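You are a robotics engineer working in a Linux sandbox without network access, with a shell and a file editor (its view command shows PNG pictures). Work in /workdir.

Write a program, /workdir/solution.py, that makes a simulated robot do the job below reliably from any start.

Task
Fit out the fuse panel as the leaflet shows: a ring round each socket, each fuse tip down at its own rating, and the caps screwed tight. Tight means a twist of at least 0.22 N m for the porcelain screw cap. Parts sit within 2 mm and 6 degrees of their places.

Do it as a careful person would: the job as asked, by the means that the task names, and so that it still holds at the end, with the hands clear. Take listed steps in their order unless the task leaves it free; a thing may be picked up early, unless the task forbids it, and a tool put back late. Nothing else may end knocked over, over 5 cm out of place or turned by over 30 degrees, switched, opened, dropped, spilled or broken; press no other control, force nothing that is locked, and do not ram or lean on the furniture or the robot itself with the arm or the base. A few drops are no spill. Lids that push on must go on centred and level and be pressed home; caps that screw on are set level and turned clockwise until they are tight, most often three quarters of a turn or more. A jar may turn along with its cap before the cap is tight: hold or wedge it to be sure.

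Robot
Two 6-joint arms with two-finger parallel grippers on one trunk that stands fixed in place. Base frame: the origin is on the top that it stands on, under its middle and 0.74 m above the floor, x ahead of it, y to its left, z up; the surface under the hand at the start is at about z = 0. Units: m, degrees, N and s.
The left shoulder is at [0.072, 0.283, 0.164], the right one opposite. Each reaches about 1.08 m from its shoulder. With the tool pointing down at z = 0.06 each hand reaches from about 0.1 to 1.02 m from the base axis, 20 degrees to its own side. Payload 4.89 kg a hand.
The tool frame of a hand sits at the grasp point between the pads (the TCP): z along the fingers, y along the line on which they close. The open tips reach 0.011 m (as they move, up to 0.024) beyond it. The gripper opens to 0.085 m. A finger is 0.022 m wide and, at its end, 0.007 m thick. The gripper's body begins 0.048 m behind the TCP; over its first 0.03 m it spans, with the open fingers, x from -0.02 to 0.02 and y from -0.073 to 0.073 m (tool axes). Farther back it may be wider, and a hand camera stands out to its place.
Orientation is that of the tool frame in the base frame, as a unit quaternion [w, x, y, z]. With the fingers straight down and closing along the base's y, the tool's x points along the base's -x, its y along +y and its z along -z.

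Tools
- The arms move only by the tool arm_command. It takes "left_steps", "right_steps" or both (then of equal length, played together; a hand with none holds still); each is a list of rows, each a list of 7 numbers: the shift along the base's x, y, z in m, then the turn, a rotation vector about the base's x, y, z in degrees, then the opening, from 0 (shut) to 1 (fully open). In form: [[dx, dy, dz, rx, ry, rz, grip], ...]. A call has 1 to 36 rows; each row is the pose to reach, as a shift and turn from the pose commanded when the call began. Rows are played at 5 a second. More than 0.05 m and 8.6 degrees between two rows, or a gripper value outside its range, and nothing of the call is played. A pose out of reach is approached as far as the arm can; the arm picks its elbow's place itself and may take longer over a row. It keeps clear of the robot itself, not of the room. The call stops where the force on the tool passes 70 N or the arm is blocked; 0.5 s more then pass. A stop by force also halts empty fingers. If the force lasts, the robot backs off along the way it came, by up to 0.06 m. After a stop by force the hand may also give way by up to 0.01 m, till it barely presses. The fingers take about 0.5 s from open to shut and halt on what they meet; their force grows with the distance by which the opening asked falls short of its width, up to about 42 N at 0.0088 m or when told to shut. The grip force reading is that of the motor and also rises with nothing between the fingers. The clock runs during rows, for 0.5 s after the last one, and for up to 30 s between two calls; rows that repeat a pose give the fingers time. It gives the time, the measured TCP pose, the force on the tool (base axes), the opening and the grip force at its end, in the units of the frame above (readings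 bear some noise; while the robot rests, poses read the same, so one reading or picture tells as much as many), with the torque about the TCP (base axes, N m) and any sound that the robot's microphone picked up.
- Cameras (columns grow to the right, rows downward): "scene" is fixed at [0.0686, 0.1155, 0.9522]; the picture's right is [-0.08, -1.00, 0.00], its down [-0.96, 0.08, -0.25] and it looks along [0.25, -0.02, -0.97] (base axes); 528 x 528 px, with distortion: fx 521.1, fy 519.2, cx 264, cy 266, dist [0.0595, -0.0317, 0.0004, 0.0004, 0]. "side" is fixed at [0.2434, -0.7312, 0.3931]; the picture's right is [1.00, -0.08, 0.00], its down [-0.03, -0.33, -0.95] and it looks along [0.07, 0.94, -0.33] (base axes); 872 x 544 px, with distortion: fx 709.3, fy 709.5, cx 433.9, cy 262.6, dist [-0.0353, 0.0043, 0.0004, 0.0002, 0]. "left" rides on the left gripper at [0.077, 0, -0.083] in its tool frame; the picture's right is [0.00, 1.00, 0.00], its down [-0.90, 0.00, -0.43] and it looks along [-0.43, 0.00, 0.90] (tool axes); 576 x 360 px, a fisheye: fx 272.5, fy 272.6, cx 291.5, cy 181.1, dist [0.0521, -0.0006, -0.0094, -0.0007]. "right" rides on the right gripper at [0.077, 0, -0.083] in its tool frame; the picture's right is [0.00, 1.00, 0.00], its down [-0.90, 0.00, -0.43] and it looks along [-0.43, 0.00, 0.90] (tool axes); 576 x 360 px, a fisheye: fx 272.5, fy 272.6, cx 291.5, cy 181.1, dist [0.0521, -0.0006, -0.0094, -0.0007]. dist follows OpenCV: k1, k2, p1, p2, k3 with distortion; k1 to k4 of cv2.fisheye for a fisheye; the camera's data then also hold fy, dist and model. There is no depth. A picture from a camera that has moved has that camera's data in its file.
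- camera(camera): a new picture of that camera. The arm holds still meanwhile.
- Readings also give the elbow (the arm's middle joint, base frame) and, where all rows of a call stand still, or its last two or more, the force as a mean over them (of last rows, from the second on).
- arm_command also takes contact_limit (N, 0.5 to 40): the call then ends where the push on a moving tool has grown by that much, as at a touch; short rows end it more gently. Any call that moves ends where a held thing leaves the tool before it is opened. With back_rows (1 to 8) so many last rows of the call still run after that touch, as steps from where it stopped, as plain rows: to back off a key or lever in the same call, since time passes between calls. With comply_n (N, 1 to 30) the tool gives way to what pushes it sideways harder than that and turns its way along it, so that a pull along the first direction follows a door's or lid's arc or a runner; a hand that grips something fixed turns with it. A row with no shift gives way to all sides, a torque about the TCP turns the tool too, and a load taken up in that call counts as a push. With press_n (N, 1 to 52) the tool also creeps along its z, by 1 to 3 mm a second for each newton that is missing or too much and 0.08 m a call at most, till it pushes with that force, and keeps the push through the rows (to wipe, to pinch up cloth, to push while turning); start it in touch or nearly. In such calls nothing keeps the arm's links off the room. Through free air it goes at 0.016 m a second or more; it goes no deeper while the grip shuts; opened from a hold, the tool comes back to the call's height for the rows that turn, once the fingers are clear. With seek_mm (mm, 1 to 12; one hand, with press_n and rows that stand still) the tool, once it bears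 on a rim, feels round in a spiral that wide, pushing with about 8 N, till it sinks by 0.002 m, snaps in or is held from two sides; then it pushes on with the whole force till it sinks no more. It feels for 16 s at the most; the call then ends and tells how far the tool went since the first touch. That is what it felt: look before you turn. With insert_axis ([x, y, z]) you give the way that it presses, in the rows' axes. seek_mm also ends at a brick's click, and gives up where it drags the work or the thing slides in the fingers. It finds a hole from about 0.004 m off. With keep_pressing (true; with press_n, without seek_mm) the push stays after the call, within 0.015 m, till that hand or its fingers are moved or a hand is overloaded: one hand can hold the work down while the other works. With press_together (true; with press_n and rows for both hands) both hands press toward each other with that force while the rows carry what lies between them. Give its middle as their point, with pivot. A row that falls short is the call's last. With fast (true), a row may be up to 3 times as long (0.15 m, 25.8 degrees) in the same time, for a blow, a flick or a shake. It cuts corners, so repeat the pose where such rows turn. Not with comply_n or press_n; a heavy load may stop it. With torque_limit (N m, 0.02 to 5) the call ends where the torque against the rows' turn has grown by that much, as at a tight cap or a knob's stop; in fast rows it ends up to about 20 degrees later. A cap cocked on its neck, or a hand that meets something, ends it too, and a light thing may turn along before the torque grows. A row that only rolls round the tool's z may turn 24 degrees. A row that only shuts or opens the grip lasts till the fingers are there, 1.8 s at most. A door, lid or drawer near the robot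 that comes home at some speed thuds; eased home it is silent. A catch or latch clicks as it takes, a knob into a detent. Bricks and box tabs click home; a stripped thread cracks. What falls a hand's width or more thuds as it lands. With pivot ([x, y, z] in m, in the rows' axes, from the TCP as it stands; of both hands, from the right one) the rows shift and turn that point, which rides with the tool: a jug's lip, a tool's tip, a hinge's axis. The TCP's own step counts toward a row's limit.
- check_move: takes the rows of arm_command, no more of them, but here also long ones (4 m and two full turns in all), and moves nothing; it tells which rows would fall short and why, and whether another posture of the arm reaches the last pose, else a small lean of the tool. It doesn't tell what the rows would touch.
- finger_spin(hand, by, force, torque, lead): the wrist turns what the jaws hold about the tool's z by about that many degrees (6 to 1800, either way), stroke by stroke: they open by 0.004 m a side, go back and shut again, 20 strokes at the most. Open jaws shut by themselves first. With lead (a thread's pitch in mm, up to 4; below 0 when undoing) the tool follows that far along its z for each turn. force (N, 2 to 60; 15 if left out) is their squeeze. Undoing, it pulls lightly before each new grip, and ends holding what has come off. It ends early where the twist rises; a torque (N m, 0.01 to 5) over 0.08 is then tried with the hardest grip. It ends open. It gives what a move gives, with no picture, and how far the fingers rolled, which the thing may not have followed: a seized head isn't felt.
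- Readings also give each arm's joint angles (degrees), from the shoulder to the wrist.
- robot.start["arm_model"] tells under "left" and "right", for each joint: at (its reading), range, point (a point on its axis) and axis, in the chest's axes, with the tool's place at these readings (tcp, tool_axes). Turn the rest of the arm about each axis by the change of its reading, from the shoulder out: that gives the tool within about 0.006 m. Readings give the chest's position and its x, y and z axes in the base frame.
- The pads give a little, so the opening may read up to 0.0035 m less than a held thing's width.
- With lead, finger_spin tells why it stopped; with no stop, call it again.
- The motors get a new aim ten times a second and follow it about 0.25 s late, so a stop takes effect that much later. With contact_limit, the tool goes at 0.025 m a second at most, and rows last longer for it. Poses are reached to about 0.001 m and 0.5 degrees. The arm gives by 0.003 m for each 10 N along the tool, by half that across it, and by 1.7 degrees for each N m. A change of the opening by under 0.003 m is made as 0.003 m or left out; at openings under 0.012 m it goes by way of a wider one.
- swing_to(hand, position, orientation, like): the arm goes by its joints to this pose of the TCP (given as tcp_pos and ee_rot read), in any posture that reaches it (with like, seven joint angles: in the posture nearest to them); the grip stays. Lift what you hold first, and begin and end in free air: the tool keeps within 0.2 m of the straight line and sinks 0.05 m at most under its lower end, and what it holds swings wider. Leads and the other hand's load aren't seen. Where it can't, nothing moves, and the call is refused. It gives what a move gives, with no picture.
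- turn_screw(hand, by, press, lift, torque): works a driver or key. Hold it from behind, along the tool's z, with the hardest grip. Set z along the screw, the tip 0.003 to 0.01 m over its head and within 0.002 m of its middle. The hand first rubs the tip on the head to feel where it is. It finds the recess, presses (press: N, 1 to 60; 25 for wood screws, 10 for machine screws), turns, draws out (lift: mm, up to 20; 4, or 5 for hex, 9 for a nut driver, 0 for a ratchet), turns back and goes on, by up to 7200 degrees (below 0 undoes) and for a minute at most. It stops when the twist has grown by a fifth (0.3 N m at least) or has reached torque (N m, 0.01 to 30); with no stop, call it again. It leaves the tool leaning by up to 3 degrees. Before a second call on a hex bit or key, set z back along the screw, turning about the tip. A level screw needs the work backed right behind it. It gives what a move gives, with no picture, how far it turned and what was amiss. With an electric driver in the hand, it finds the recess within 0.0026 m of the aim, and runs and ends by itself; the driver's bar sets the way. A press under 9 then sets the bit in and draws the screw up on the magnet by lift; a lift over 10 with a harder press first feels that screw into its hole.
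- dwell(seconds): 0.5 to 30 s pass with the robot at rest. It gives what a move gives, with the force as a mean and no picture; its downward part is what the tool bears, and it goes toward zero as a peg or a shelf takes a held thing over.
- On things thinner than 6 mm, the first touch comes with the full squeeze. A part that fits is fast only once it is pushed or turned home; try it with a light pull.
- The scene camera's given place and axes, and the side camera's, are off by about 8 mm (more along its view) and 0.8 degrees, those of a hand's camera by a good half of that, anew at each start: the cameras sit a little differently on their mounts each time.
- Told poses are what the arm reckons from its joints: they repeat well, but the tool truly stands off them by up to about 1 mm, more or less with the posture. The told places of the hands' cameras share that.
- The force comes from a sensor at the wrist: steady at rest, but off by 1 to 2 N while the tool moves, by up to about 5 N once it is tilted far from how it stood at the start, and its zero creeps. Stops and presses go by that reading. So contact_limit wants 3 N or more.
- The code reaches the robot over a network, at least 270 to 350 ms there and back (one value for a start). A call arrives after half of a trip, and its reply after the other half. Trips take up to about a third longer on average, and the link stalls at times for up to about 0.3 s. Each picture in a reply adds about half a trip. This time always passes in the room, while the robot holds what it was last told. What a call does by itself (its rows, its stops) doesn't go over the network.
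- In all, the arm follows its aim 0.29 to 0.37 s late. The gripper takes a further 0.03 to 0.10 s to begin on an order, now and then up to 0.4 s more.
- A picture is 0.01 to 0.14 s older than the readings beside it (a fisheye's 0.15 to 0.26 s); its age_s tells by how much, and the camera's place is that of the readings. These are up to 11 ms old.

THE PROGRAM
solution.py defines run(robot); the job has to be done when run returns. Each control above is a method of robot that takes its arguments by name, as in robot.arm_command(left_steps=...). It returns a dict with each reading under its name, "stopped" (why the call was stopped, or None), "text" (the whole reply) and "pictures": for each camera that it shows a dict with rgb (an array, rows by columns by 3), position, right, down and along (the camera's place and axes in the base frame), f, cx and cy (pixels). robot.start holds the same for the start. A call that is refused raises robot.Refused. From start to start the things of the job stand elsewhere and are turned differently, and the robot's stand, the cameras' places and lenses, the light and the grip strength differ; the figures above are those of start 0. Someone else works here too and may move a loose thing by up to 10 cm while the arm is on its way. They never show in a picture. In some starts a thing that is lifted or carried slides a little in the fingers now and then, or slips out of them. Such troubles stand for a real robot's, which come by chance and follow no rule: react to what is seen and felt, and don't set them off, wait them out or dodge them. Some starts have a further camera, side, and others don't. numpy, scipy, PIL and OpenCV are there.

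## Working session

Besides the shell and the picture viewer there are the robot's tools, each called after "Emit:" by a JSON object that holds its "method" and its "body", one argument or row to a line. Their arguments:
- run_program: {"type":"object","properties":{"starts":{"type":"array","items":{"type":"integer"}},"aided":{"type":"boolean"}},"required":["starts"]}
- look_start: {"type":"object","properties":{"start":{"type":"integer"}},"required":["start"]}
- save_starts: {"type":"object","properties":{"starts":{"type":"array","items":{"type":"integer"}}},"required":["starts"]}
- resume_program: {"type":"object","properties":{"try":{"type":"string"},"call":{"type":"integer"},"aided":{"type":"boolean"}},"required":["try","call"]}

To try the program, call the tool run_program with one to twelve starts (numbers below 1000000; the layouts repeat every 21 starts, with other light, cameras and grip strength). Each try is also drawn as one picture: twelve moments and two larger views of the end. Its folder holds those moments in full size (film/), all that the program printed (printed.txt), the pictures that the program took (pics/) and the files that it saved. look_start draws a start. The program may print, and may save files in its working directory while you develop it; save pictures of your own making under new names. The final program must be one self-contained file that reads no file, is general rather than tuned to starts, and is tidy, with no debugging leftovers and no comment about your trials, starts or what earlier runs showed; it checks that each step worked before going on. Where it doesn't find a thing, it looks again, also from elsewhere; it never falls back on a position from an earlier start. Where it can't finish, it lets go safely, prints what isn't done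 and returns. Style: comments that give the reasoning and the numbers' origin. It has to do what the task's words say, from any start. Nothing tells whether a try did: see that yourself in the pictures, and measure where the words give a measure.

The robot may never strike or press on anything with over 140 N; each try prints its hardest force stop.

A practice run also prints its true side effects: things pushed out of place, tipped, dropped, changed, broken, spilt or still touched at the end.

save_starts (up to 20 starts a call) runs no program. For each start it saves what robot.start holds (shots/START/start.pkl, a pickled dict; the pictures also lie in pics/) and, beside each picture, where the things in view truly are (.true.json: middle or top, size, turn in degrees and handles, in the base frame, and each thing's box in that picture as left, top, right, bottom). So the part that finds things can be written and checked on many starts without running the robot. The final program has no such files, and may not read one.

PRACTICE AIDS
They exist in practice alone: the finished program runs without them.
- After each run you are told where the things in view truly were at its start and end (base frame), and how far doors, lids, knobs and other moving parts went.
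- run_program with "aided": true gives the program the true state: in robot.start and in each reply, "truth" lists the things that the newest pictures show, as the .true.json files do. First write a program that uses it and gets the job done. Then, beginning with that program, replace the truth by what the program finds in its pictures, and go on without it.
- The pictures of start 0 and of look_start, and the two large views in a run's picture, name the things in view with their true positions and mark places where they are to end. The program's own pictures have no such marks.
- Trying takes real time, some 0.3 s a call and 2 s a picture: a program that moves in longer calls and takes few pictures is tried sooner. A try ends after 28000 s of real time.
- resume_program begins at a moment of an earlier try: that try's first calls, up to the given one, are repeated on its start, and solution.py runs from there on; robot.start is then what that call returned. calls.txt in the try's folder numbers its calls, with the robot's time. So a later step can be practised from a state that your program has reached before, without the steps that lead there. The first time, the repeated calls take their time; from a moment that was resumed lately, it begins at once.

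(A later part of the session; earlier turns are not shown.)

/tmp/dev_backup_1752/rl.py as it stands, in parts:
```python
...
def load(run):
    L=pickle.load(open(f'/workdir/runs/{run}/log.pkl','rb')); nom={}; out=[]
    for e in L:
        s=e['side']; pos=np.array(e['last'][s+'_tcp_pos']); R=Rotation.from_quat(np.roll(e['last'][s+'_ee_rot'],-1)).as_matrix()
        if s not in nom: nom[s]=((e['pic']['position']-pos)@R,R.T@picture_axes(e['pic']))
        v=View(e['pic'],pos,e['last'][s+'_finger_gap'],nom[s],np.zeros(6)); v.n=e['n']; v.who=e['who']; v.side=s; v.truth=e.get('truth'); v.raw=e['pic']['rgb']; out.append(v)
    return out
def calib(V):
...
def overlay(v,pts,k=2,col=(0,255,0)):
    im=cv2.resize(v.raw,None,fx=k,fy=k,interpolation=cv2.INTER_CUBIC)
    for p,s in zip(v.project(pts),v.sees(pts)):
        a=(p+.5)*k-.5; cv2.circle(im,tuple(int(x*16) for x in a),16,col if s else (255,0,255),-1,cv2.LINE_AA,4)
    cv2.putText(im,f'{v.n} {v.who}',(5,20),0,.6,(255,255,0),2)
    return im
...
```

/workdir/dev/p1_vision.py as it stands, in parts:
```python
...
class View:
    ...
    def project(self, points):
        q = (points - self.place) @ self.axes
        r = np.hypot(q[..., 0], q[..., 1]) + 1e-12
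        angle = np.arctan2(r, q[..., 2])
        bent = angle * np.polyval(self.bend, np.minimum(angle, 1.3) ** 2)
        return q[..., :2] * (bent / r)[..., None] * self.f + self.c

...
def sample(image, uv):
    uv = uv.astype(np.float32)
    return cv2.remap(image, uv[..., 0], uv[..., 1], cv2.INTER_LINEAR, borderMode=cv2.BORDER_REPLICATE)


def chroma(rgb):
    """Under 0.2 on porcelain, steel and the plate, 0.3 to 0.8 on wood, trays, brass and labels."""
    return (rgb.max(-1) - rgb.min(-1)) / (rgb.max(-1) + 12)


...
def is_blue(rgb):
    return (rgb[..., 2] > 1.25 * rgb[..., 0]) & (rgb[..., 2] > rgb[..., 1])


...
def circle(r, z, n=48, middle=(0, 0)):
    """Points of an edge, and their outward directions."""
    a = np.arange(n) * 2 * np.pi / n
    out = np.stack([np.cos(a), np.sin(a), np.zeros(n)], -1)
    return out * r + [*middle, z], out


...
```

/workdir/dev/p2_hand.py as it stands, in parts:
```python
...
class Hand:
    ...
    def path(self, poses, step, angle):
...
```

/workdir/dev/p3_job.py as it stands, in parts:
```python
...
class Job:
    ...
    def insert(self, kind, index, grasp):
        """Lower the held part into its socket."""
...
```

```bash
cd /workdir && grep -n "70 N\|passed\|blocked\|force on the tool [^c]" runs/022_start{4,10}/notes.txt | cut -c1-260; sed -n "/DROP fuse yellow/,\$p" runs/022_start4/notes.txt | grep -v "lookouts>\|look_round>\|check \|# note\|camera\|fold>\|>go " | cut -c1-175 | head -70
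```

```text
runs/022_start4/notes.txt:409:363 t551 r g>take_fallen>jaws [217.6  55.2  33.7] yaw -79 gap 29.3 F [-0.4, 0.5, 2.7] Mz 0.03  stopped in row 1 (right hand): the force on the tool passed  {'stops so far': '1, the hardest at 70 N'} 
runs/022_start4/notes.txt:410:364 t552 r g>take_fallen>jaws [217.6  55.2  33.6] yaw -79 gap 63.2 F [-0.3, 1.3, 0.6] Mz 0.03   {'stops so far': '1, the hardest at 70 N'} 
runs/022_start4/notes.txt:411:365 t554 r g>take_fallen>go [217.5  55.6 145. ] yaw -79 gap 63.2 F [-0.7, 1.1, 0.3] Mz 0.01   {'stops so far': '1, the hardest at 70 N'} 
runs/022_start4/notes.txt:413:367 t560 r stand_up>look_round>go [215.4  55.  124.8] yaw 60 gap 85.2 F [-1.0, 1.1, 0.9] Mz 0.03   {'stops so far': '1, the hardest at 70 N'} 
runs/022_start4/notes.txt:416:370 t564 r stand_up>look_round>go [215.1  55.1 125.3] yaw 0 gap 85.2 F [-1.0, 0.7, 0.4] Mz 0.02   {'stops so far': '1, the hardest at 70 N'} 
runs/022_start4/notes.txt:419:373 t568 r stand_up>look_round>go [215.1  55.1 124.9] yaw -60 gap 85.2 F [-1.3, 0.5, 0.1] Mz 0.02   {'stops so far': '1, the hardest at 70 N'} 
runs/022_start4/notes.txt:423:376 t573 r g>take_fallen>go [234.   59.1  76.7] yaw 13 gap 34.5 F [-0.7, 0.9, 0.2] Mz 0.03   {'stops so far': '1, the hardest at 70 N'} 
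runs/022_start4/notes.txt:424:377 t576 r g>take_fallen>feel [233.4  59.2  37.2] yaw 12 gap 34.5 F [-0.8, 0.8, 0.6] Mz 0.03 {'contact_limit': 4}  {'stops so far': '1, the hardest at 70 N'} 
runs/022_start4/notes.txt:425:378 t577 r g>take_fallen>jaws [233.4  59.2  37.2] yaw 12 gap 0.0 F [-0.9, 0.7, 0.6] Mz 0.03   {'stops so far': '1, the hardest at 70 N'} 
runs/022_start4/notes.txt:426:379 t579 r g>take_fallen>jaws [233.4  59.2  37.2] yaw 12 gap 34.8 F [-0.9, 0.7, 0.7] Mz 0.03   {'stops so far': '1, the hardest at 70 N'} 
runs/022_start4/notes.txt:427:380 t580 r g>take_fallen>go [233.2  59.2 145. ] yaw 12 gap 34.8 F [-0.5, 0.7, 0.5] Mz 0.0   {'stops so far': '1, the hardest at 70 N'} 
runs/022_start4/notes.txt:429:382 t584 r stand_up>look_round>go [214.2  55.  124.9] yaw 60 gap 85.2 F [-0.8, 0.7, 1.1] Mz 0.02   {'stops so far': '1, the hardest at 70 N'} 
runs/022_start4/notes.txt:432:385 t588 r stand_up>look_round>go [214.3  54.9 124.7] yaw -0 gap 85.2 F [-0.6, 0.5, 0.4] Mz 0.02   {'stops so far': '1, the hardest at 70 N'} 
runs/022_start4/notes.txt:435:388 t592 r stand_up>look_round>go [215.1  55.5 124.5] yaw -60 gap 85.2 F [-0.8, 0.8, 0.7] Mz 0.03   {'stops so far': '1, the hardest at 70 N'} 
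runs/022_start4/notes.txt:439:391 t598 r g>take_fallen>go [224.3  56.6  76. ] yaw 28 gap 34.5 F [-0.9, 0.7, 0.7] Mz 0.02   {'stops so far': '1, the hardest at 70 N'} 
runs/022_start4/notes.txt:440:392 t601 r g>take_fallen>feel [224.2  56.8  36.4] yaw 29 gap 34.5 F [-0.2, 0.5, 0.5] Mz 0.03 {'contact_limit': 4}  {'stops so far': '1, the hardest at 70 N'} 
runs/022_start4/notes.txt:441:393 t602 r g>take_fallen>jaws [224.2  56.7  36.4] yaw 29 gap 0.0 F [-0.1, 0.6, 0.6] Mz 0.03   {'stops so far': '1, the hardest at 70 N'} 
runs/022_start4/notes.txt:442:394 t604 r g>take_fallen>jaws [224.2  56.8  36.4] yaw 29 gap 34.8 F [-0.2, 0.5, 0.5] Mz 0.03   {'stops so far': '1, the hardest at 70 N'} 
runs/022_start4/notes.txt:443:395 t606 r g>take_fallen>go [223.9  56.3 145.1] yaw 29 gap 34.8 F [-0.5, 0.5, 0.1] Mz 0.02   {'stops so far': '1, the hardest at 70 N'} 
runs/022_start4/notes.txt:445:397 t608 r stand_up>look_round>go [214.8  52.4 124.6] yaw 60 gap 85.2 F [-0.5, 0.9, 0.3] Mz 0.04   {'stops so far': '1, the hardest at 70 N'} 
runs/022_start4/notes.txt:448:400 t612 r stand_up>look_round>go [215.1  51.4 124.8] yaw -0 gap 85.2 F [-0.5, 0.6, 0.2] Mz 0.02   {'stops so far': '1, the hardest at 70 N'} 
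runs/022_start4/notes.txt:451:403 t616 r stand_up>look_round>go [215.   51.4 125.2] yaw -60 gap 85.2 F [-1.0, 0.3, 0.3] Mz 0.03   {'stops so far': '1, the hardest at 70 N'} 
runs/022_start4/notes.txt:455:406 t622 r g>take_fallen>go [218.   55.3  75.7] yaw 12 gap 34.5 F [-0.7, 1.4, 0.0] Mz 0.03   {'stops so far': '1, the hardest at 70 N'} 
runs/022_start4/notes.txt:456:407 t624 r g>take_fallen>feel [217.9  56.2  49.5] yaw 12 gap 34.5 F [-0.5, 0.7, 1.6] Mz 0.03 {'contact_limit': 4} stopped in row 8 (right hand): the force on the tool changed {'stops so far': '1, the hardest at 70 N'} 
runs/022_start4/notes.txt:457:408 t626 r g>take_fallen>go [217.8  55.3  50.9] yaw 12 gap 34.5 F [-0.4, 1.0, 0.6] Mz 0.01   {'stops so far': '1, the hardest at 70 N'} 
runs/022_start4/notes.txt:458:409 t627 r g>take_fallen>go [217.5  55.1 144.8] yaw 12 gap 34.5 F [-0.7, 1.0, -0.1] Mz 0.01   {'stops so far': '1, the hardest at 70 N'} 
runs/022_start4/notes.txt:460:411 t631 r stand_up>look_round>go [214.7  54.  124.5] yaw 60 gap 85.2 F [-0.8, 1.1, 0.4] Mz 0.02   {'stops so far': '1, the hardest at 70 N'} 
runs/022_start4/notes.txt:463:414 t635 r stand_up>look_round>go [214.5  54.9 124.9] yaw 0 gap 85.2 F [-0.6, 0.5, 0.2] Mz 0.02   {'stops so far': '1, the hardest at 70 N'} 
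runs/022_start4/notes.txt:466:417 t639 r stand_up>look_round>go [214.9  54.9 124.8] yaw -60 gap 85.2 F [-0.6, 1.1, 0.3] Mz 0.02   {'stops so far': '1, the hardest at 70 N'} 
runs/022_start4/notes.txt:470:420 t645 r g>take_fallen>go [227.   57.5  75.3] yaw 13 gap 34.1 F [-0.6, 0.4, 0.8] Mz 0.04   {'stops so far': '1, the hardest at 70 N'} 
runs/022_start4/notes.txt:471:421 t647 r g>take_fallen>feel [227.2  57.6  35.8] yaw 13 gap 34.1 F [-0.8, 1.1, 0.4] Mz 0.02 {'contact_limit': 4}  {'stops so far': '1, the hardest at 70 N'} 
runs/022_start4/notes.txt:472:422 t649 r g>take_fallen>jaws [227.3  57.6  35.9] yaw 13 gap 0.0 F [-0.8, 0.8, 0.6] Mz 0.03   {'stops so far': '1, the hardest at 70 N'} 
runs/022_start4/notes.txt:473:423 t650 r g>take_fallen>jaws [227.3  57.6  35.9] yaw 13 gap 34.8 F [-0.6, 1.0, 0.5] Mz 0.02   {'stops so far': '1, the hardest at 70 N'} 
runs/022_start4/notes.txt:474:424 t652 r g>take_fallen>go [227.2  57.1 145. ] yaw 13 gap 34.8 F [-0.7, 0.9, 0.4] Mz 0.01   {'stops so far': '1, the hardest at 70 N'} 
runs/022_start4/notes.txt:476:426 t655 r stand_up>look_round>go [214.4  54.6 125.2] yaw 60 gap 84.8 F [-0.6, 0.8, 0.5] Mz 0.02   {'stops so far': '1, the hardest at 70 N'} 
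runs/022_start4/notes.txt:479:429 t659 r stand_up>look_round>go [214.4  54.7 125. ] yaw -0 gap 85.2 F [-0.8, 0.7, 0.2] Mz 0.04   {'stops so far': '1, the hardest at 70 N'} 
runs/022_start4/notes.txt:482:432 t663 r stand_up>look_round>go [214.4  54.8 124.8] yaw -60 gap 85.2 F [-0.8, 0.7, 0.5] Mz 0.02   {'stops so far': '1, the hardest at 70 N'} 
runs/022_start4/notes.txt:486:435 t669 r g>take_fallen>go [207.7  53.3  76.2] yaw 11 gap 34.8 F [-0.9, 0.6, 0.1] Mz 0.03   {'stops so far': '1, the hardest at 70 N'} 
runs/022_start4/notes.txt:487:436 t671 r g>take_fallen>feel [208.2  53.8  49.2] yaw 11 gap 34.8 F [-0.8, 0.9, 1.7] Mz 0.03 {'contact_limit': 4} stopped in row 8 (right hand): the force on the tool changed {'stops so far': '1, the hardest at 70 N'} 
runs/022_start4/notes.txt:488:437 t673 r g>take_fallen>go [208.1  53.5  50.3] yaw 11 gap 34.8 F [-0.7, 1.1, 0.6] Mz 0.01   {'stops so far': '1, the hardest at 70 N'} 
runs/022_start4/notes.txt:489:438 t674 r g>take_fallen>go [208.   53.6 145.3] yaw 11 gap 34.8 F [-0.5, 0.8, 0.1] Mz 0.01   {'stops so far': '1, the hardest at 70 N'} 
runs/022_start4/notes.txt:491:440 t678 r stand_up>look_round>go [214.4  54.8 124.6] yaw 60 gap 85.2 F [-0.5, 1.0, 0.5] Mz 0.03   {'stops so far': '1, the hardest at 70 N'} 
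runs/022_start4/notes.txt:494:443 t682 r stand_up>look_round>go [214.4  54.8 125. ] yaw -0 gap 85.2 F [-0.7, 0.4, 0.1] Mz 0.03   {'stops so far': '1, the hardest at 70 N'} 
runs/022_start4/notes.txt:497:446 t686 r stand_up>look_round>go [214.4  54.9 124.8] yaw -60 gap 85.2 F [-0.4, 0.7, 0.3] Mz 0.02   {'stops so far': '1, the hardest at 70 N'} 
runs/022_start4/notes.txt:501:449 t691 r g>take_fallen>go [217.2  55.6  72.9] yaw 12 gap 34.8 F [-0.7, 0.8, -0.2] Mz 0.02   {'stops so far': '1, the hardest at 70 N'} 
runs/022_start4/notes.txt:502:450 t693 r g>take_fallen>feel [217.8  56.   49.5] yaw 12 gap 34.8 F [-0.8, 1.0, 0.7] Mz 0.02 {'contact_limit': 4} stopped in row 7 (right hand): the force on the tool changed {'stops so far': '1, the hardest at 70 N'} 
runs/022_start4/notes.txt:503:451 t695 r g>take_fallen>go [217.9  55.8  50.4] yaw 12 gap 34.8 F [-0.9, 0.6, 0.1] Mz 0.02   {'stops so far': '1, the hardest at 70 N'} 
runs/022_start4/notes.txt:504:452 t697 r g>take_fallen>go [217.7  54.8 144.9] yaw 12 gap 34.8 F [-0.5, 0.4, 0.3] Mz 0.02   {'stops so far': '1, the hardest at 70 N'} 
runs/022_start4/notes.txt:506:454 t700 r stand_up>look_round>go [215.4  54.5 124.8] yaw 60 gap 84.8 F [-0.3, 0.6, 0.7] Mz 0.03   {'stops so far': '1, the hardest at 70 N'} 
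runs/022_start4/notes.txt:509:457 t704 r stand_up>look_round>go [215.2  54.5 124.8] yaw 0 gap 84.8 F [-0.5, 0.4, -0.1] Mz 0.03   {'stops so far': '1, the hardest at 70 N'} 
runs/022_start4/notes.txt:512:460 t708 r stand_up>look_round>go [214.9  55.1 125.5] yaw -60 gap 84.8 F [-0.6, 0.8, 0.6] Mz 0.03   {'stops so far': '1, the hardest at 70 N'} 
runs/022_start4/notes.txt:516:463 t714 r g>take_fallen>go [200.1  51.5  75.8] yaw 12 gap 34.8 F [-1.2, 0.8, 0.3] Mz 0.02   {'stops so far': '1, the hardest at 70 N'} 
runs/022_start4/notes.txt:517:464 t716 r g>take_fallen>feel [200.   52.   63.1] yaw 12 gap 34.8 F [-0.7, 0.7, 0.0] Mz 0.02 {'contact_limit': 4} stopped in row 5 (right hand): the force on the tool changed {'stops so far': '1, the hardest at 70 N'} 
runs/022_start4/notes.txt:518:465 t717 r g>take_fallen>go [199.9  52.   64.3] yaw 12 gap 34.8 F [-1.1, 0.6, 0.4] Mz 0.02   {'stops so far': '1, the hardest at 70 N'} 
runs/022_start4/notes.txt:519:466 t719 r g>take_fallen>go [199.8  51.3 145.3] yaw 12 gap 34.8 F [-0.5, 0.5, -0.1] Mz 0.02   {'stops so far': '1, the hardest at 70 N'} 
runs/022_start4/notes.txt:521:468 t722 r stand_up>look_round>go [215.   54.7 125. ] yaw 60 gap 84.8 F [-1.0, 0.4, 0.0] Mz 0.03   {'stops so far': '1, the hardest at 70 N'} 
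runs/022_start4/notes.txt:524:471 t726 r stand_up>look_round>go [215.   54.8 124.9] yaw -0 gap 84.8 F [-1.4, 0.0, 0.1] Mz 0.03   {'stops so far': '1, the hardest at 70 N'} 
runs/022_start4/notes.txt:527:474 t730 r stand_up>look_round>go [214.7  54.5 124.5] yaw -60 gap 84.8 F [-1.1, 0.8, 0.5] Mz 0.03   {'stops so far': '1, the hardest at 70 N'} 
runs/022_start4/notes.txt:531:477 t736 r g>take_fallen>go [208.1  53.5  70.6] yaw 12 gap 34.8 F [-1.0, 0.8, 0.4] Mz 0.04   {'stops so far': '1, the hardest at 70 N'} 
runs/022_start4/notes.txt:532:478 t738 r g>take_fallen>feel [207.9  53.5  49.4] yaw 12 gap 34.8 F [-0.6, 1.2, 1.6] Mz 0.03 {'contact_limit': 4} stopped in row 7 (right hand): the force on the tool changed {'stops so far': '1, the hardest at 70 N'} 
runs/022_start4/notes.txt:533:479 t739 r g>take_fallen>go [208.2  53.6  50.4] yaw 12 gap 34.8 F [-0.8, 0.6, 0.2] Mz 0.02   {'stops so far': '1, the hardest at 70 N'} 
runs/022_start4/notes.txt:534:480 t741 r g>take_fallen>go [208.1  53.5 145.1] yaw 12 gap 34.8 F [-0.3, 0.0, -0.3] Mz 0.03   {'stops so far': '1, the hardest at 70 N'} 
runs/022_start4/notes.txt:536:482 t745 r stand_up>look_round>go [214.7  55.2 125.4] yaw 60 gap 85.2 F [-0.8, 0.6, 0.3] Mz 0.03   {'stops so far': '1, the hardest at 70 N'} 
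runs/022_start4/notes.txt:539:485 t749 r stand_up>look_round>go [214.6  55.4 124.7] yaw 0 gap 85.2 F [0.0, 0.9, -0.1] Mz 0.03   {'stops so far': '1, the hardest at 70 N'} 
runs/022_start4/notes.txt:542:488 t753 r stand_up>look_round>go [214.5  55.2 124.6] yaw -60 gap 85.2 F [-0.7, 0.6, -0.2] Mz 0.02   {'stops so far': '1, the hardest at 70 N'} 
runs/022_start4/notes.txt:546:491 t759 r g>take_fallen>go [230.6  60.8  68.8] yaw 28 gap 34.5 F [-0.5, 0.6, 0.3] Mz 0.03   {'stops so far': '1, the hardest at 70 N'} 
runs/022_start4/notes.txt:547:492 t762 r g>take_fallen>feel [230.2  59.7  33.4] yaw 28 gap 34.5 F [-0.7, 0.7, 1.1] Mz 0.04 {'contact_limit': 4} stopped in row 9 (right hand): the force on the tool changed {'stops so far': '1, the hardest at 70 N'} 
runs/022_start4/notes.txt:548:493 t763 r g>take_fallen>go [230.4  59.5  34. ] yaw 28 gap 34.5 F [-0.7, 0.3, 0.5] Mz 0.03   {'stops so far': '1, the hardest at 70 N'} 
runs/022_start4/notes.txt:549:494 t765 r g>take_fallen>jaws [230.4  59.6  33.9] yaw 28 gap 0.0 F [-0.6, 0.7, 0.0] Mz 0.02   {'stops so far': '1, the hardest at 70 N'} 
runs/022_start4/notes.txt:550:495 t766 r g>take_fallen>jaws [230.4  59.6  34.2] yaw 28 gap 34.8 F [-0.6, 0.5, -0.1] Mz 0.03   {'stops so far': '1, the hardest at 70 N'} 
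runs/022_start4/notes.txt:551:496 t768 r g>take_fallen>go [230.2  59.4 145.5] yaw 28 gap 34.8 F [-0.4, 1.3, 0.2] Mz 0.02   {'stops so far': '1, the hardest at 70 N'} 
runs/022_start4/notes.txt:553:498 t770 r stand_up>look_round>go [214.6  52.2 125.3] yaw 60 gap 85.2 F [-0.4, 1.0, 0.1] Mz 0.03   {'stops so far': '1, the hardest at 70 N'} 
runs/022_start4/notes.txt:556:501 t775 r stand_up>look_round>go [214.8  51.7 125.2] yaw 0 gap 85.2 F [-0.4, 0.7, -0.2] Mz 0.03   {'stops so far': '1, the hardest at 70 N'} 
runs/022_start4/notes.txt:559:504 t779 r stand_up>look_round>go [215.1  51.9 125. ] yaw -60 gap 85.2 F [-0.4, 0.5, 0.3] Mz 0.03   {'stops so far': '1, the hardest at 70 N'} 
runs/022_start4/notes.txt:563:507 t785 r g>take_fallen>go [200.6  51.8  68.3] yaw 11 gap 34.5 F [-0.7, 0.7, 0.4] Mz 0.03   {'stops so far': '1, the hardest at 70 N'} 
runs/022_start4/notes.txt:564:508 t787 r g>take_fallen>feel [200.6  52.4  49.3] yaw 11 gap 34.1 F [-0.4, 0.9, 0.8] Mz 0.02 {'contact_limit': 4} stopped in row 6 (right hand): the force on the tool changed {'stops so far': '1, the hardest at 70 N'} 
runs/022_start4/notes.txt:565:509 t788 r g>take_fallen>go [200.5  52.4  50.3] yaw 11 gap 34.5 F [-0.4, 0.9, -0.6] Mz 0.02   {'stops so far': '1, the hardest at 70 N'} 
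runs/022_start4/notes.txt:566:510 t790 r g>take_fallen>go [200.3  52.1 145.1] yaw 11 gap 34.5 F [-0.9, 0.8, 0.0] Mz 0.01   {'stops so far': '1, the hardest at 70 N'} 
runs/022_start4/notes.txt:568:512 t794 r stand_up>look_round>go [214.8  54.1 125.3] yaw 60 gap 85.2 F [-0.9, 0.9, 0.5] Mz 0.03   {'stops so far': '1, the hardest at 70 N'} 
runs/022_start4/notes.txt:571:515 t798 r stand_up>look_round>go [214.5  54.6 125. ] yaw -0 gap 85.2 F [-0.6, 0.0, 0.4] Mz 0.03   {'stops so far': '1, the hardest at 70 N'} 
runs/022_start4/notes.txt:574:518 t802 r stand_up>look_round>go [214.5  54.8 125. ] yaw -60 gap 85.2 F [-0.7, 0.5, 0.2] Mz 0.02   {'stops so far': '1, the hardest at 70 N'} 
runs/022_start4/notes.txt:578:521 t809 r stand_up>look_round>go [279.8 188.8 124.5] yaw 60 gap 85.2 F [-0.5, 0.3, 0.4] Mz 0.02   {'stops so far': '1, the hardest at 70 N'} 
runs/022_start4/notes.txt:581:524 t813 r stand_up>look_round>go [279.9 188.8 125.4] yaw -0 gap 85.2 F [-0.9, 1.1, 0.4] Mz 0.03   {'stops so far': '1, the hardest at 70 N'} 
runs/022_start4/notes.txt:584:527 t817 r stand_up>look_round>go [279.9 188.7 125.2] yaw -60 gap 85.2 F [-0.2, 0.6, 0.4] Mz 0.03   {'stops so far': '1, the hardest at 70 N'} 
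runs/022_start4/notes.txt:588:529 t820 r fit>recover>go [279.8 188.6 144.4] yaw -60 gap 85.2 F [-0.9, 0.4, -0.3] Mz 0.01   {'stops so far': '1, the hardest at 70 N'} 
< truncated lines 86-861 >
...rdest at 70 N'} 
runs/022_start10/notes.txt:1938:1817 t2926 l stand_up>look_round>go [239.   72.9 124.7] yaw -60 gap 85.0 F [0.1, 0.8, 0.5] Mz 0.0   {'stops so far': '1, the hardest at 70 N'} 
runs/022_start10/notes.txt:1942:1820 t2930 l g>take_fallen>go [232.6  76.6  75.4] yaw -25 gap 48.4 F [0.2, 1.0, 0.3] Mz -0.02   {'stops so far': '1, the hardest at 70 N'} 
runs/022_start10/notes.txt:1943:1821 t2931 l g>take_fallen>feel [233.   76.2  72.1] yaw -25 gap 48.4 F [-0.5, 0.6, -0.3] Mz -0.04 {'contact_limit': 4} stopped in row 3 (left hand): the force on the tool changed  {'stops so far': '1, the hardest at 70 N'} 
runs/022_start10/notes.txt:1944:1822 t2932 l g>take_fallen>go [232.9  76.3  73.2] yaw -25 gap 48.4 F [-0.1, 0.4, 0.1] Mz -0.04   {'stops so far': '1, the hardest at 70 N'} 
runs/022_start10/notes.txt:1945:1823 t2934 l g>take_fallen>go [233.1  76.  144.6] yaw -25 gap 48.4 F [0.0, 0.8, 0.0] Mz -0.04   {'stops so far': '1, the hardest at 70 N'} 
runs/022_start10/notes.txt:1947:1825 t2938 l stand_up>look_round>go [237.9  73.6 124.4] yaw 60 gap 85.0 F [-0.1, 0.6, -0.1] Mz 0.0   {'stops so far': '1, the hardest at 70 N'} 
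runs/022_start10/notes.txt:1950:1828 t2942 l stand_up>look_round>go [238.2  73.6 125.2] yaw 0 gap 85.0 F [-0.4, 0.8, 0.2] Mz -0.01   {'stops so far': '1, the hardest at 70 N'} 
runs/022_start10/notes.txt:1953:1831 t2946 l stand_up>look_round>go [238.9  73.2 125. ] yaw -60 gap 85.0 F [-0.4, 1.2, 0.0] Mz -0.04   {'stops so far': '1, the hardest at 70 N'} 
runs/022_start10/notes.txt:1957:1834 t2950 l g>take_fallen>go [227.8  77.6  67.8] yaw -25 gap 48.4 F [0.0, 0.6, -0.1] Mz 0.0   {'stops so far': '1, the hardest at 70 N'} 
runs/022_start10/notes.txt:1958:1835 t2952 l g>take_fallen>feel [228.   77.2  53.1] yaw -25 gap 48.4 F [-0.1, 0.8, 2.3] Mz 0.01 {'contact_limit': 4} stopped in row 5 (left hand): the force on the tool changed  {'stops so far': '1, the hardest at 70 N'} 
runs/022_start10/notes.txt:1959:1836 t2954 l g>take_fallen>go [228.2  78.3  54.1] yaw -25 gap 48.4 F [0.1, 0.6, -0.1] Mz -0.01   {'stops so far': '1, the hardest at 70 N'} 
runs/022_start10/notes.txt:1960:1837 t2956 l g>take_fallen>go [228.2  78.4 144.8] yaw -25 gap 48.4 F [0.2, 0.5, -0.4] Mz -0.05   {'stops so far': '1, the hardest at 70 N'} 
runs/022_start10/notes.txt:1962:1839 t2960 l stand_up>look_round>go [238.6  73.5 125.1] yaw 60 gap 85.0 F [-0.5, 0.5, 0.1] Mz -0.03   {'stops so far': '1, the hardest at 70 N'} 
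runs/022_start10/notes.txt:1965:1842 t2964 l stand_up>look_round>go [238.5  73.4 125. ] yaw -0 gap 85.0 F [-0.2, 1.0, 0.3] Mz -0.03   {'stops so far': '1, the hardest at 70 N'} 
runs/022_start10/notes.txt:1968:1845 t2967 l stand_up>look_round>go [238.6  73.4 124.9] yaw -60 gap 85.0 F [-0.4, 0.5, -0.1] Mz -0.01   {'stops so far': '1, the hardest at 70 N'} 
runs/022_start10/notes.txt:1972:1848 t2971 l g>take_fallen>go [238.8  73.4  81.6] yaw -27 gap 48.4 F [-0.5, 0.8, 0.2] Mz 0.0   {'stops so far': '1, the hardest at 70 N'} 
runs/022_start10/notes.txt:1973:1849 t2973 l g>take_fallen>feel [238.6  73.   73.1] yaw -27 gap 48.4 F [0.1, 0.5, 0.8] Mz -0.03 {'contact_limit': 4} stopped in row 4 (left hand): the force on the tool changed  {'stops so far': '1, the hardest at 70 N'} 
runs/022_start10/notes.txt:1974:1850 t2974 l g>take_fallen>go [238.6  73.2  73.9] yaw -26 gap 48.4 F [0.2, 0.5, -0.2] Mz -0.01   {'stops so far': '1, the hardest at 70 N'} 
runs/022_start10/notes.txt:1975:1851 t2976 l g>take_fallen>go [239.   73.1 145.3] yaw -26 gap 48.4 F [-0.4, 1.1, -0.4] Mz -0.04   {'stops so far': '1, the hardest at 70 N'} 
runs/022_start10/notes.txt:1977:1853 t2980 l stand_up>look_round>go [239.1  73.1 124.8] yaw 60 gap 85.0 F [0.4, 0.8, -0.2] Mz -0.02   {'stops so far': '1, the hardest at 70 N'} 
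runs/022_start10/notes.txt:1980:1856 t2984 l stand_up>look_round>go [239.1  72.9 124.8] yaw -0 gap 85.0 F [-0.3, 0.6, 0.6] Mz 0.0   {'stops so far': '1, the hardest at 70 N'} 
runs/022_start10/notes.txt:1983:1859 t2988 l stand_up>look_round>go [238.4  73.  125.5] yaw -60 gap 85.0 F [-0.5, 1.2, -0.1] Mz -0.02   {'stops so far': '1, the hardest at 70 N'} 
runs/022_start10/notes.txt:1987:1862 t2992 l g>take_fallen>go [232.4  76.1  74.2] yaw -25 gap 48.4 F [0.0, 0.7, 0.2] Mz -0.01   {'stops so far': '1, the hardest at 70 N'} 
runs/022_start10/notes.txt:1988:1863 t2993 l g>take_fallen>feel [232.1  76.2  70.9] yaw -25 gap 48.0 F [-0.3, 2.2, -0.5] Mz -0.03 {'contact_limit': 4} stopped in row 3 (left hand): the force on the tool changed  {'stops so far': '1, the hardest at 70 N'} 
runs/022_start10/notes.txt:1989:1864 t2994 l g>take_fallen>go [232.3  76.1  72.2] yaw -25 gap 48.0 F [0.1, 2.7, -1.0] Mz -0.02   {'stops so far': '1, the hardest at 70 N'} 
runs/022_start10/notes.txt:1990:1865 t2996 l g>take_fallen>go [232.4  75.8 145.5] yaw -25 gap 48.4 F [-0.6, 0.9, -0.7] Mz -0.02   {'stops so far': '1, the hardest at 70 N'} 
runs/022_start10/notes.txt:1992:1867 t3000 l stand_up>look_round>go [239.4  73.2 125.1] yaw 60 gap 85.0 F [0.3, 1.2, -0.3] Mz 0.0   {'stops so far': '1, the hardest at 70 N'} 
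runs/022_start10/notes.txt:1995:1870 t3004 l stand_up>look_round>go [239.4  73.2 125. ] yaw 0 gap 85.0 F [0.1, 0.6, -0.1] Mz -0.01   {'stops so far': '1, the hardest at 70 N'} 
runs/022_start10/notes.txt:1998:1873 t3008 l stand_up>look_round>go [239.5  72.9 125. ] yaw -60 gap 85.0 F [-0.2, 1.0, -0.4] Mz -0.02   {'stops so far': '1, the hardest at 70 N'} 
runs/022_start10/notes.txt:2002:1876 t3012 l g>take_fallen>go [244.9  69.9  88.9] yaw -25 gap 48.4 F [0.0, 0.7, -0.1] Mz 0.0   {'stops so far': '1, the hardest at 70 N'} 
runs/022_start10/notes.txt:2003:1877 t3014 l g>take_fallen>feel [245.2  69.2  73. ] yaw -25 gap 48.4 F [0.0, 0.7, 1.0] Mz 0.0 {'contact_limit': 4} stopped in row 5 (left hand): the force on the tool changed  {'stops so far': '1, the hardest at 70 N'} 
runs/022_start10/notes.txt:2004:1878 t3015 l g>take_fallen>go [244.7  69.4  74.2] yaw -25 gap 48.4 F [0.0, 1.3, -0.5] Mz -0.02   {'stops so far': '1, the hardest at 70 N'} 
runs/022_start10/notes.txt:2005:1879 t3017 l g>take_fallen>go [244.5  69.7 145. ] yaw -25 gap 48.4 F [0.0, 0.7, -0.3] Mz -0.03   {'stops so far': '1, the hardest at 70 N'} 
runs/022_start10/notes.txt:2007:1881 t3022 l stand_up>look_round>go [239.   72.8 124.9] yaw 60 gap 85.0 F [-0.2, 1.0, 0.1] Mz -0.03   {'stops so far': '1, the hardest at 70 N'} 
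runs/022_start10/notes.txt:2010:1884 t3026 l stand_up>look_round>go [239.   72.6 124.8] yaw 0 gap 85.0 F [0.1, 1.0, -0.2] Mz 0.0   {'stops so far': '1, the hardest at 70 N'} 
runs/022_start10/notes.txt:2013:1887 t3030 l stand_up>look_round>go [239.1  72.5 124.7] yaw -60 gap 85.0 F [-0.6, 0.6, -0.1] Mz -0.02   {'stops so far': '1, the hardest at 70 N'} 
runs/022_start10/notes.txt:2017:1890 t3034 l g>take_fallen>go [248.8  68.5  94.8] yaw -25 gap 48.4 F [-0.4, 1.0, -0.6] Mz -0.01   {'stops so far': '1, the hardest at 70 N'} 
runs/022_start10/notes.txt:2018:1891 t3036 l g>take_fallen>feel [249.   68.2  72.9] yaw -25 gap 48.4 F [-0.1, 0.5, 0.8] Mz 0.01 {'contact_limit': 4} stopped in row 7 (left hand): the force on the tool changed  {'stops so far': '1, the hardest at 70 N'} 
runs/022_start10/notes.txt:2019:1892 t3037 l g>take_fallen>go [248.8  68.6  74.3] yaw -25 gap 48.4 F [-0.1, 1.0, -0.1] Mz 0.0   {'stops so far': '1, the hardest at 70 N'} 
runs/022_start10/notes.txt:2020:1893 t3039 l g>take_fallen>go [248.5  68.1 145. ] yaw -25 gap 48.4 F [-0.1, 0.6, -0.6] Mz -0.01   {'stops so far': '1, the hardest at 70 N'} 
runs/022_start10/notes.txt:2022:1895 t3043 l stand_up>look_round>go [238.3  73.  124.8] yaw 60 gap 85.0 F [0.2, 0.7, 0.2] Mz 0.0   {'stops so far': '1, the hardest at 70 N'} 
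runs/022_start10/notes.txt:2025:1898 t3047 l stand_up>look_round>go [238.3  73.  124.6] yaw 0 gap 85.0 F [-0.1, 1.2, -0.4] Mz -0.02   {'stops so far': '1, the hardest at 70 N'} 
runs/022_start10/notes.txt:2028:1901 t3051 l stand_up>look_round>go [238.7  73.4 125.3] yaw -60 gap 85.0 F [-0.5, 1.0, 0.0] Mz -0.01   {'stops so far': '1, the hardest at 70 N'} 
runs/022_start10/notes.txt:2032:1903 t3054 l fit>recover>go [238.8  73.5 145.6] yaw -60 gap 85.0 F [0.0, 0.9, -0.4] Mz -0.04   {'stops so far': '1, the hardest at 70 N'} 
runs/022_start10/notes.txt:2033:1904 t3056 l experiment>recover>go [238.8  73.4 145.6] yaw -60 gap 85.0 F [-0.1, 1.0, -0.2] Mz -0.04   {'stops so far': '1, the hardest at 70 N'} 
runs/022_start10/notes.txt:2034:1905 t3057 l experiment>go [238.5  73.8 240. ] yaw -60 gap 85.0 F [-0.1, 1.0, -0.3] Mz -0.01   {'stops so far': '1, the hardest at 70 N'} 
DROP fuse yellow
   # likely_spots [267.3 161.1] [ 732.  -409.7] [ 732.  -339.7] [222.8  59.5] [279.6 188.5] [ 739.3 -219.7]
   # find_fallen None
   # find_fallen [216.1  55.4  15.2] axis [-0.95 -0.21 -0.21]
   # find_clearing [ 0.51 -0.44  0.  ]
347 t523 r g>take_fallen>feel [218.3  55.8  36.7] yaw -78 gap 63.2 F [-0.7, 1.0, 1.1] Mz 0.03 {'contact_limit': 4}   
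348 t525 r g>take_fallen>jaws [218.3  55.8  36.7] yaw -78 gap 0.0 F [-0.6, 0.9, 1.1] Mz 0.03    
349 t526 r g>take_fallen>jaws [218.3  55.8  36.7] yaw -78 gap 63.6 F [-0.6, 1.1, 1.0] Mz 0.02    
   # take_fallen None
   # find_fallen [214.9  55.2  15.7] axis [-0.95 -0.19 -0.24]
362 t549 r g>take_fallen>feel [217.4  55.5  32.6] yaw -79 gap 63.2 F [-1.0, 1.2, 0.5] Mz 0.02 {'contact_limit': 4}   
363 t551 r g>take_fallen>jaws [217.6  55.2  33.7] yaw -79 gap 29.3 F [-0.4, 0.5, 2.7] Mz 0.03  stopped in row 1 (right hand): the force on the tool passed  {'stops so far': '1
364 t552 r g>take_fallen>jaws [217.6  55.2  33.6] yaw -79 gap 63.2 F [-0.3, 1.3, 0.6] Mz 0.03   {'stops so far': '1, the hardest at 70 N'} 
   # take_fallen None
   # find_fallen [214.7  55.1  15.7] axis [-0.95 -0.21 -0.24]
377 t576 r g>take_fallen>feel [233.4  59.2  37.2] yaw 12 gap 34.5 F [-0.8, 0.8, 0.6] Mz 0.03 {'contact_limit': 4}  {'stops so far': '1, the hardest at 70 N'} 
378 t577 r g>take_fallen>jaws [233.4  59.2  37.2] yaw 12 gap 0.0 F [-0.9, 0.7, 0.6] Mz 0.03   {'stops so far': '1, the hardest at 70 N'} 
379 t579 r g>take_fallen>jaws [233.4  59.2  37.2] yaw 12 gap 34.8 F [-0.9, 0.7, 0.7] Mz 0.03   {'stops so far': '1, the hardest at 70 N'} 
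   # take_fallen None
   # find_fallen [214.9  51.6  11.5] axis [-0.88 -0.48 -0.04]
392 t601 r g>take_fallen>feel [224.2  56.8  36.4] yaw 29 gap 34.5 F [-0.2, 0.5, 0.5] Mz 0.03 {'contact_limit': 4}  {'stops so far': '1, the hardest at 70 N'} 
393 t602 r g>take_fallen>jaws [224.2  56.7  36.4] yaw 29 gap 0.0 F [-0.1, 0.6, 0.6] Mz 0.03   {'stops so far': '1, the hardest at 70 N'} 
394 t604 r g>take_fallen>jaws [224.2  56.8  36.4] yaw 29 gap 34.8 F [-0.2, 0.5, 0.5] Mz 0.03   {'stops so far': '1, the hardest at 70 N'} 
   # take_fallen None
   # find_fallen [215.   54.9  15.8] axis [-0.95 -0.2  -0.25]
407 t624 r g>take_fallen>feel [217.9  56.2  49.5] yaw 12 gap 34.5 F [-0.5, 0.7, 1.6] Mz 0.03 {'contact_limit': 4} stopped in row 8 (right hand): the force on the tool changed 
   # take_fallen None
   # find_fallen [214.6  54.9  15.8] axis [-0.95 -0.21 -0.24]
421 t647 r g>take_fallen>feel [227.2  57.6  35.8] yaw 13 gap 34.1 F [-0.8, 1.1, 0.4] Mz 0.02 {'contact_limit': 4}  {'stops so far': '1, the hardest at 70 N'} 
422 t649 r g>take_fallen>jaws [227.3  57.6  35.9] yaw 13 gap 0.0 F [-0.8, 0.8, 0.6] Mz 0.03   {'stops so far': '1, the hardest at 70 N'} 
423 t650 r g>take_fallen>jaws [227.3  57.6  35.9] yaw 13 gap 34.8 F [-0.6, 1.0, 0.5] Mz 0.02   {'stops so far': '1, the hardest at 70 N'} 
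   # take_fallen None
   # find_fallen [214.6  54.7  15.8] axis [-0.95 -0.19 -0.24]
436 t671 r g>take_fallen>feel [208.2  53.8  49.2] yaw 11 gap 34.8 F [-0.8, 0.9, 1.7] Mz 0.03 {'contact_limit': 4} stopped in row 8 (right hand): the force on the tool changed 
   # take_fallen None
   # find_fallen [214.9  55.   15.8] axis [-0.95 -0.21 -0.25]
450 t693 r g>take_fallen>feel [217.8  56.   49.5] yaw 12 gap 34.8 F [-0.8, 1.0, 0.7] Mz 0.02 {'contact_limit': 4} stopped in row 7 (right hand): the force on the tool changed 
   # take_fallen None
   # find_fallen [214.6  54.7  15.8] axis [-0.95 -0.19 -0.24]
464 t716 r g>take_fallen>feel [200.   52.   63.1] yaw 12 gap 34.8 F [-0.7, 0.7, 0.0] Mz 0.02 {'contact_limit': 4} stopped in row 5 (right hand): the force on the tool changed 
   # take_fallen None
   # find_fallen [214.7  55.1  15.7] axis [-0.95 -0.2  -0.24]
478 t738 r g>take_fallen>feel [207.9  53.5  49.4] yaw 12 gap 34.8 F [-0.6, 1.2, 1.6] Mz 0.03 {'contact_limit': 4} stopped in row 7 (right hand): the force on the tool changed 
   # take_fallen None
   # find_fallen [215.1  51.8  11.5] axis [-0.88 -0.48 -0.04]
492 t762 r g>take_fallen>feel [230.2  59.7  33.4] yaw 28 gap 34.5 F [-0.7, 0.7, 1.1] Mz 0.04 {'contact_limit': 4} stopped in row 9 (right hand): the force on the tool changed 
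494 t765 r g>take_fallen>jaws [230.4  59.6  33.9] yaw 28 gap 0.0 F [-0.6, 0.7, 0.0] Mz 0.02   {'stops so far': '1, the hardest at 70 N'} 
495 t766 r g>take_fallen>jaws [230.4  59.6  34.2] yaw 28 gap 34.8 F [-0.6, 0.5, -0.1] Mz 0.03   {'stops so far': '1, the hardest at 70 N'} 
   # take_fallen None
   # find_fallen [214.7  54.8  15.8] axis [-0.95 -0.18 -0.25]
508 t787 r g>take_fallen>feel [200.6  52.4  49.3] yaw 11 gap 34.1 F [-0.4, 0.9, 0.8] Mz 0.02 {'contact_limit': 4} stopped in row 6 (right hand): the force on the tool changed 
   # take_fallen None
   # find_fallen [214.5  54.8  15.8] axis [-0.95 -0.19 -0.25]
   # find_fallen None
   # likely_spots [265.7 161.4] [ 732.1 -409.7] [ 732.1 -339.7] [277.7 188.2] [222.3  59.1] [ 738.2 -220.1]
   # find_fallen None
   # find_fallen None
   # find_fallen [215.7  55.3  15.3] axis [-0.95 -0.21 -0.22]
   # find_clearing [ 0.51 -0.44  0.  ]
600 t931 r g>take_fallen>feel [218.5  55.8  36.1] yaw -78 gap 63.2 F [-0.6, 1.0, -0.2] Mz 0.04 {'contact_limit': 4}  {'stops so far': '1, the hardest at 70 N'} 
601 t932 r g>take_fallen>jaws [218.5  55.8  36.1] yaw -78 gap 0.0 F [-0.5, 1.1, -0.2] Mz 0.03   {'stops so far': '1, the hardest at 70 N'} 
602 t934 r g>take_fallen>jaws [218.5  55.8  36.1] yaw -78 gap 63.6 F [-0.7, 1.0, -0.1] Mz 0.04   {'stops so far': '1, the hardest at 70 N'} 
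   # take_fallen None
   # find_fallen [214.7  55.1  15.7] axis [-0.95 -0.2  -0.24]
615 t957 r g>take_fallen>feel [217.3  55.9  32.6] yaw -79 gap 63.2 F [-0.9, 0.9, -0.1] Mz 0.03 {'contact_limit': 4}  {'stops so far': '1, the hardest at 70 N'} 
616 t959 r g>take_fallen>jaws [217.7  55.7  34. ] yaw -79 gap 0.0 F [-1.5, 0.5, 3.2] Mz 0.06   {'stops so far': '1, the hardest at 70 N'} 
617 t960 r g>take_fallen>jaws [217.4  55.9  33.1] yaw -79 gap 63.2 F [-0.3, 0.7, 0.5] Mz 0.03   {'stops so far': '1, the hardest at 70 N'} 
   # take_fallen None
   # find_fallen [214.6  54.9  15.8] axis [-0.95 -0.19 -0.25]
630 t985 r g>take_fallen>feel [233.5  58.9  36.8] yaw 11 gap 34.8 F [-1.3, 1.1, -0.1] Mz 0.03 {'contact_limit': 4}  {'stops so far': '1, the hardest at 70 N'} 
```

```bash
cd /workdir && grep  "likely_spots\|find_fallen\|DROP" runs/022_start10/notes.txt | cut -c1-200 | tail -n +9 | head -50; cat > /tmp/a.py <<'EOF'
import sys; sys.path.insert(0,'/workdir/dev')
from rl import *
ims=[]
for run in('022_start8','022_start11','022_start5'):
    V=load(run); calib(V)
    v=[v for v in V if 'find_clearing' in v.who][0]
    pts=np.array([[x,y,0] for x in np.arange(.40,.62,.02) for y in np.arange(-.70,-.2,.02)])
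    rgb=sample(v.rgb,v.project(pts)[None])[0]; wood=(chroma(rgb) > .18) & ~is_blue(rgb) & (rgb[:, 1] > .62 * rgb[:, 0])
    im=overlay(v,pts[wood],1)
    for p in v.project(pts[~wood]): cv2.circle(im,(int(p[0]),int(p[1])),2,(255,0,0),-1)
    ims.append(im)
cv2.imwrite('/workdir/view/a.png',np.vstack(ims)[...,::-1])
EOF
python /tmp/a.py
```

```text
DROP cap None
DROP cap None
   # likely_spots [ 159.9 -195.6] [358.9   1.8] [ 439.2 -596.6] [284.2  28.4] [ -88.4 -432.9]
   # find_fallen [ 159.7 -194.9   21.2] axis [-0.01  0.   -1.  ]
   # find_fallen [507.  425.6  17.4] axis [0.12 0.99 0.  ]
   # find_fallen [510.4 439.8  21.9] axis [-0.07  0.    1.  ]
   # likely_spots [362.1  10.3] [283.9  29.2] [ 440.1 -594.7] [ -87.8 -425.1]
   # find_fallen [363.9   3.1  24.1] axis [-0.07 -0.22 -0.97]
   # find_fallen None
   # find_fallen [278.9  43.7  18.4] axis [ 0.8  -0.59 -0.05]
   # find_fallen [276.1  47.2  22.5] axis [ 0.74 -0.6  -0.31]
   # find_fallen [276.4  47.7  22.9] axis [ 0.74 -0.58 -0.35]
   # find_fallen [276.   47.4  22.3] axis [ 0.74 -0.61 -0.3 ]
   # find_fallen [276.   47.6  22.3] axis [ 0.74 -0.6  -0.3 ]
   # find_fallen [275.6  47.6  22.9] axis [ 0.74 -0.57 -0.35]
   # find_fallen [276.1  47.7  22.9] axis [ 0.75 -0.57 -0.35]
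   # find_fallen [276.1  47.8  22.8] axis [ 0.74 -0.57 -0.34]
   # find_fallen [276.3  47.7  22.9] axis [ 0.74 -0.58 -0.35]
   # likely_spots [362.1  10.1] [284.3  28.3] [ 443.  -596.4] [221.8  65.9]
   # find_fallen [364.1   3.1  24. ] axis [-0.07 -0.22 -0.97]
   # find_fallen None
   # find_fallen None
   # find_fallen [236.5  72.4  26.2] axis [-0.53  0.27 -0.8 ]
   # find_fallen [238.5  72.9  26.1] axis [-0.58  0.26 -0.77]
   # find_fallen [239.   72.8  26.1] axis [-0.59  0.28 -0.76]
   # find_fallen [239.   72.6  26.1] axis [-0.59  0.29 -0.76]
   # find_fallen [239.   73.1  26.1] axis [-0.58  0.27 -0.76]
   # find_fallen [238.8  72.9  26.1] axis [-0.59  0.26 -0.77]
   # find_fallen [238.5  72.8  26.1] axis [-0.58  0.28 -0.76]
   # find_fallen [238.8  72.7  26.1] axis [-0.58  0.29 -0.76]
   # find_fallen [238.8  72.7  26.1] axis [-0.58  0.27 -0.77]
   # likely_spots [358.7  12.2] [ 437.9 -596. ] [291.3  26.4]
   # find_fallen [364.8   3.5  23.8] axis [-0.04 -0.21 -0.98]
   # find_fallen None
   # find_fallen None
   # likely_spots [362.7   9.7] [285.1  29.8] [ 441.8 -594. ]
   # find_fallen [364.4   2.7  24. ] axis [-0.08 -0.22 -0.97]
   # find_fallen [364.6   2.3  23.4] axis [-0.07 -0.16 -0.98]
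   # find_fallen None
   # find_fallen [280.4  45.1  19.4] axis [ 0.73 -0.67 -0.11]
   # find_fallen [276.5  47.   22.5] axis [ 0.73 -0.6  -0.32]
   # find_fallen [275.9  47.4  22.3] axis [ 0.73 -0.61 -0.3 ]
   # find_fallen [276.   47.5  23. ] axis [ 0.74 -0.58 -0.35]
   # find_fallen [276.4  47.7  23. ] axis [ 0.73 -0.58 -0.35]
   # find_fallen [279.2  46.4  19.1] axis [ 0.73 -0.68 -0.1 ]
   # find_fallen [279.9  45.5  18.1] axis [ 0.74 -0.67 -0.04]
   # find_fallen [276.7  47.4  22.5] axis [ 0.74 -0.6  -0.31]
   # find_fallen [276.3  47.8  22.9] axis [ 0.74 -0.58 -0.35]
   # find_fallen [276.2  47.8  22.9] axis [ 0.73 -0.58 -0.35]
   # likely_spots [363.8   8.8] [284.1  29.3] [ 440.7 -589.8] [218.7  65.7]
```

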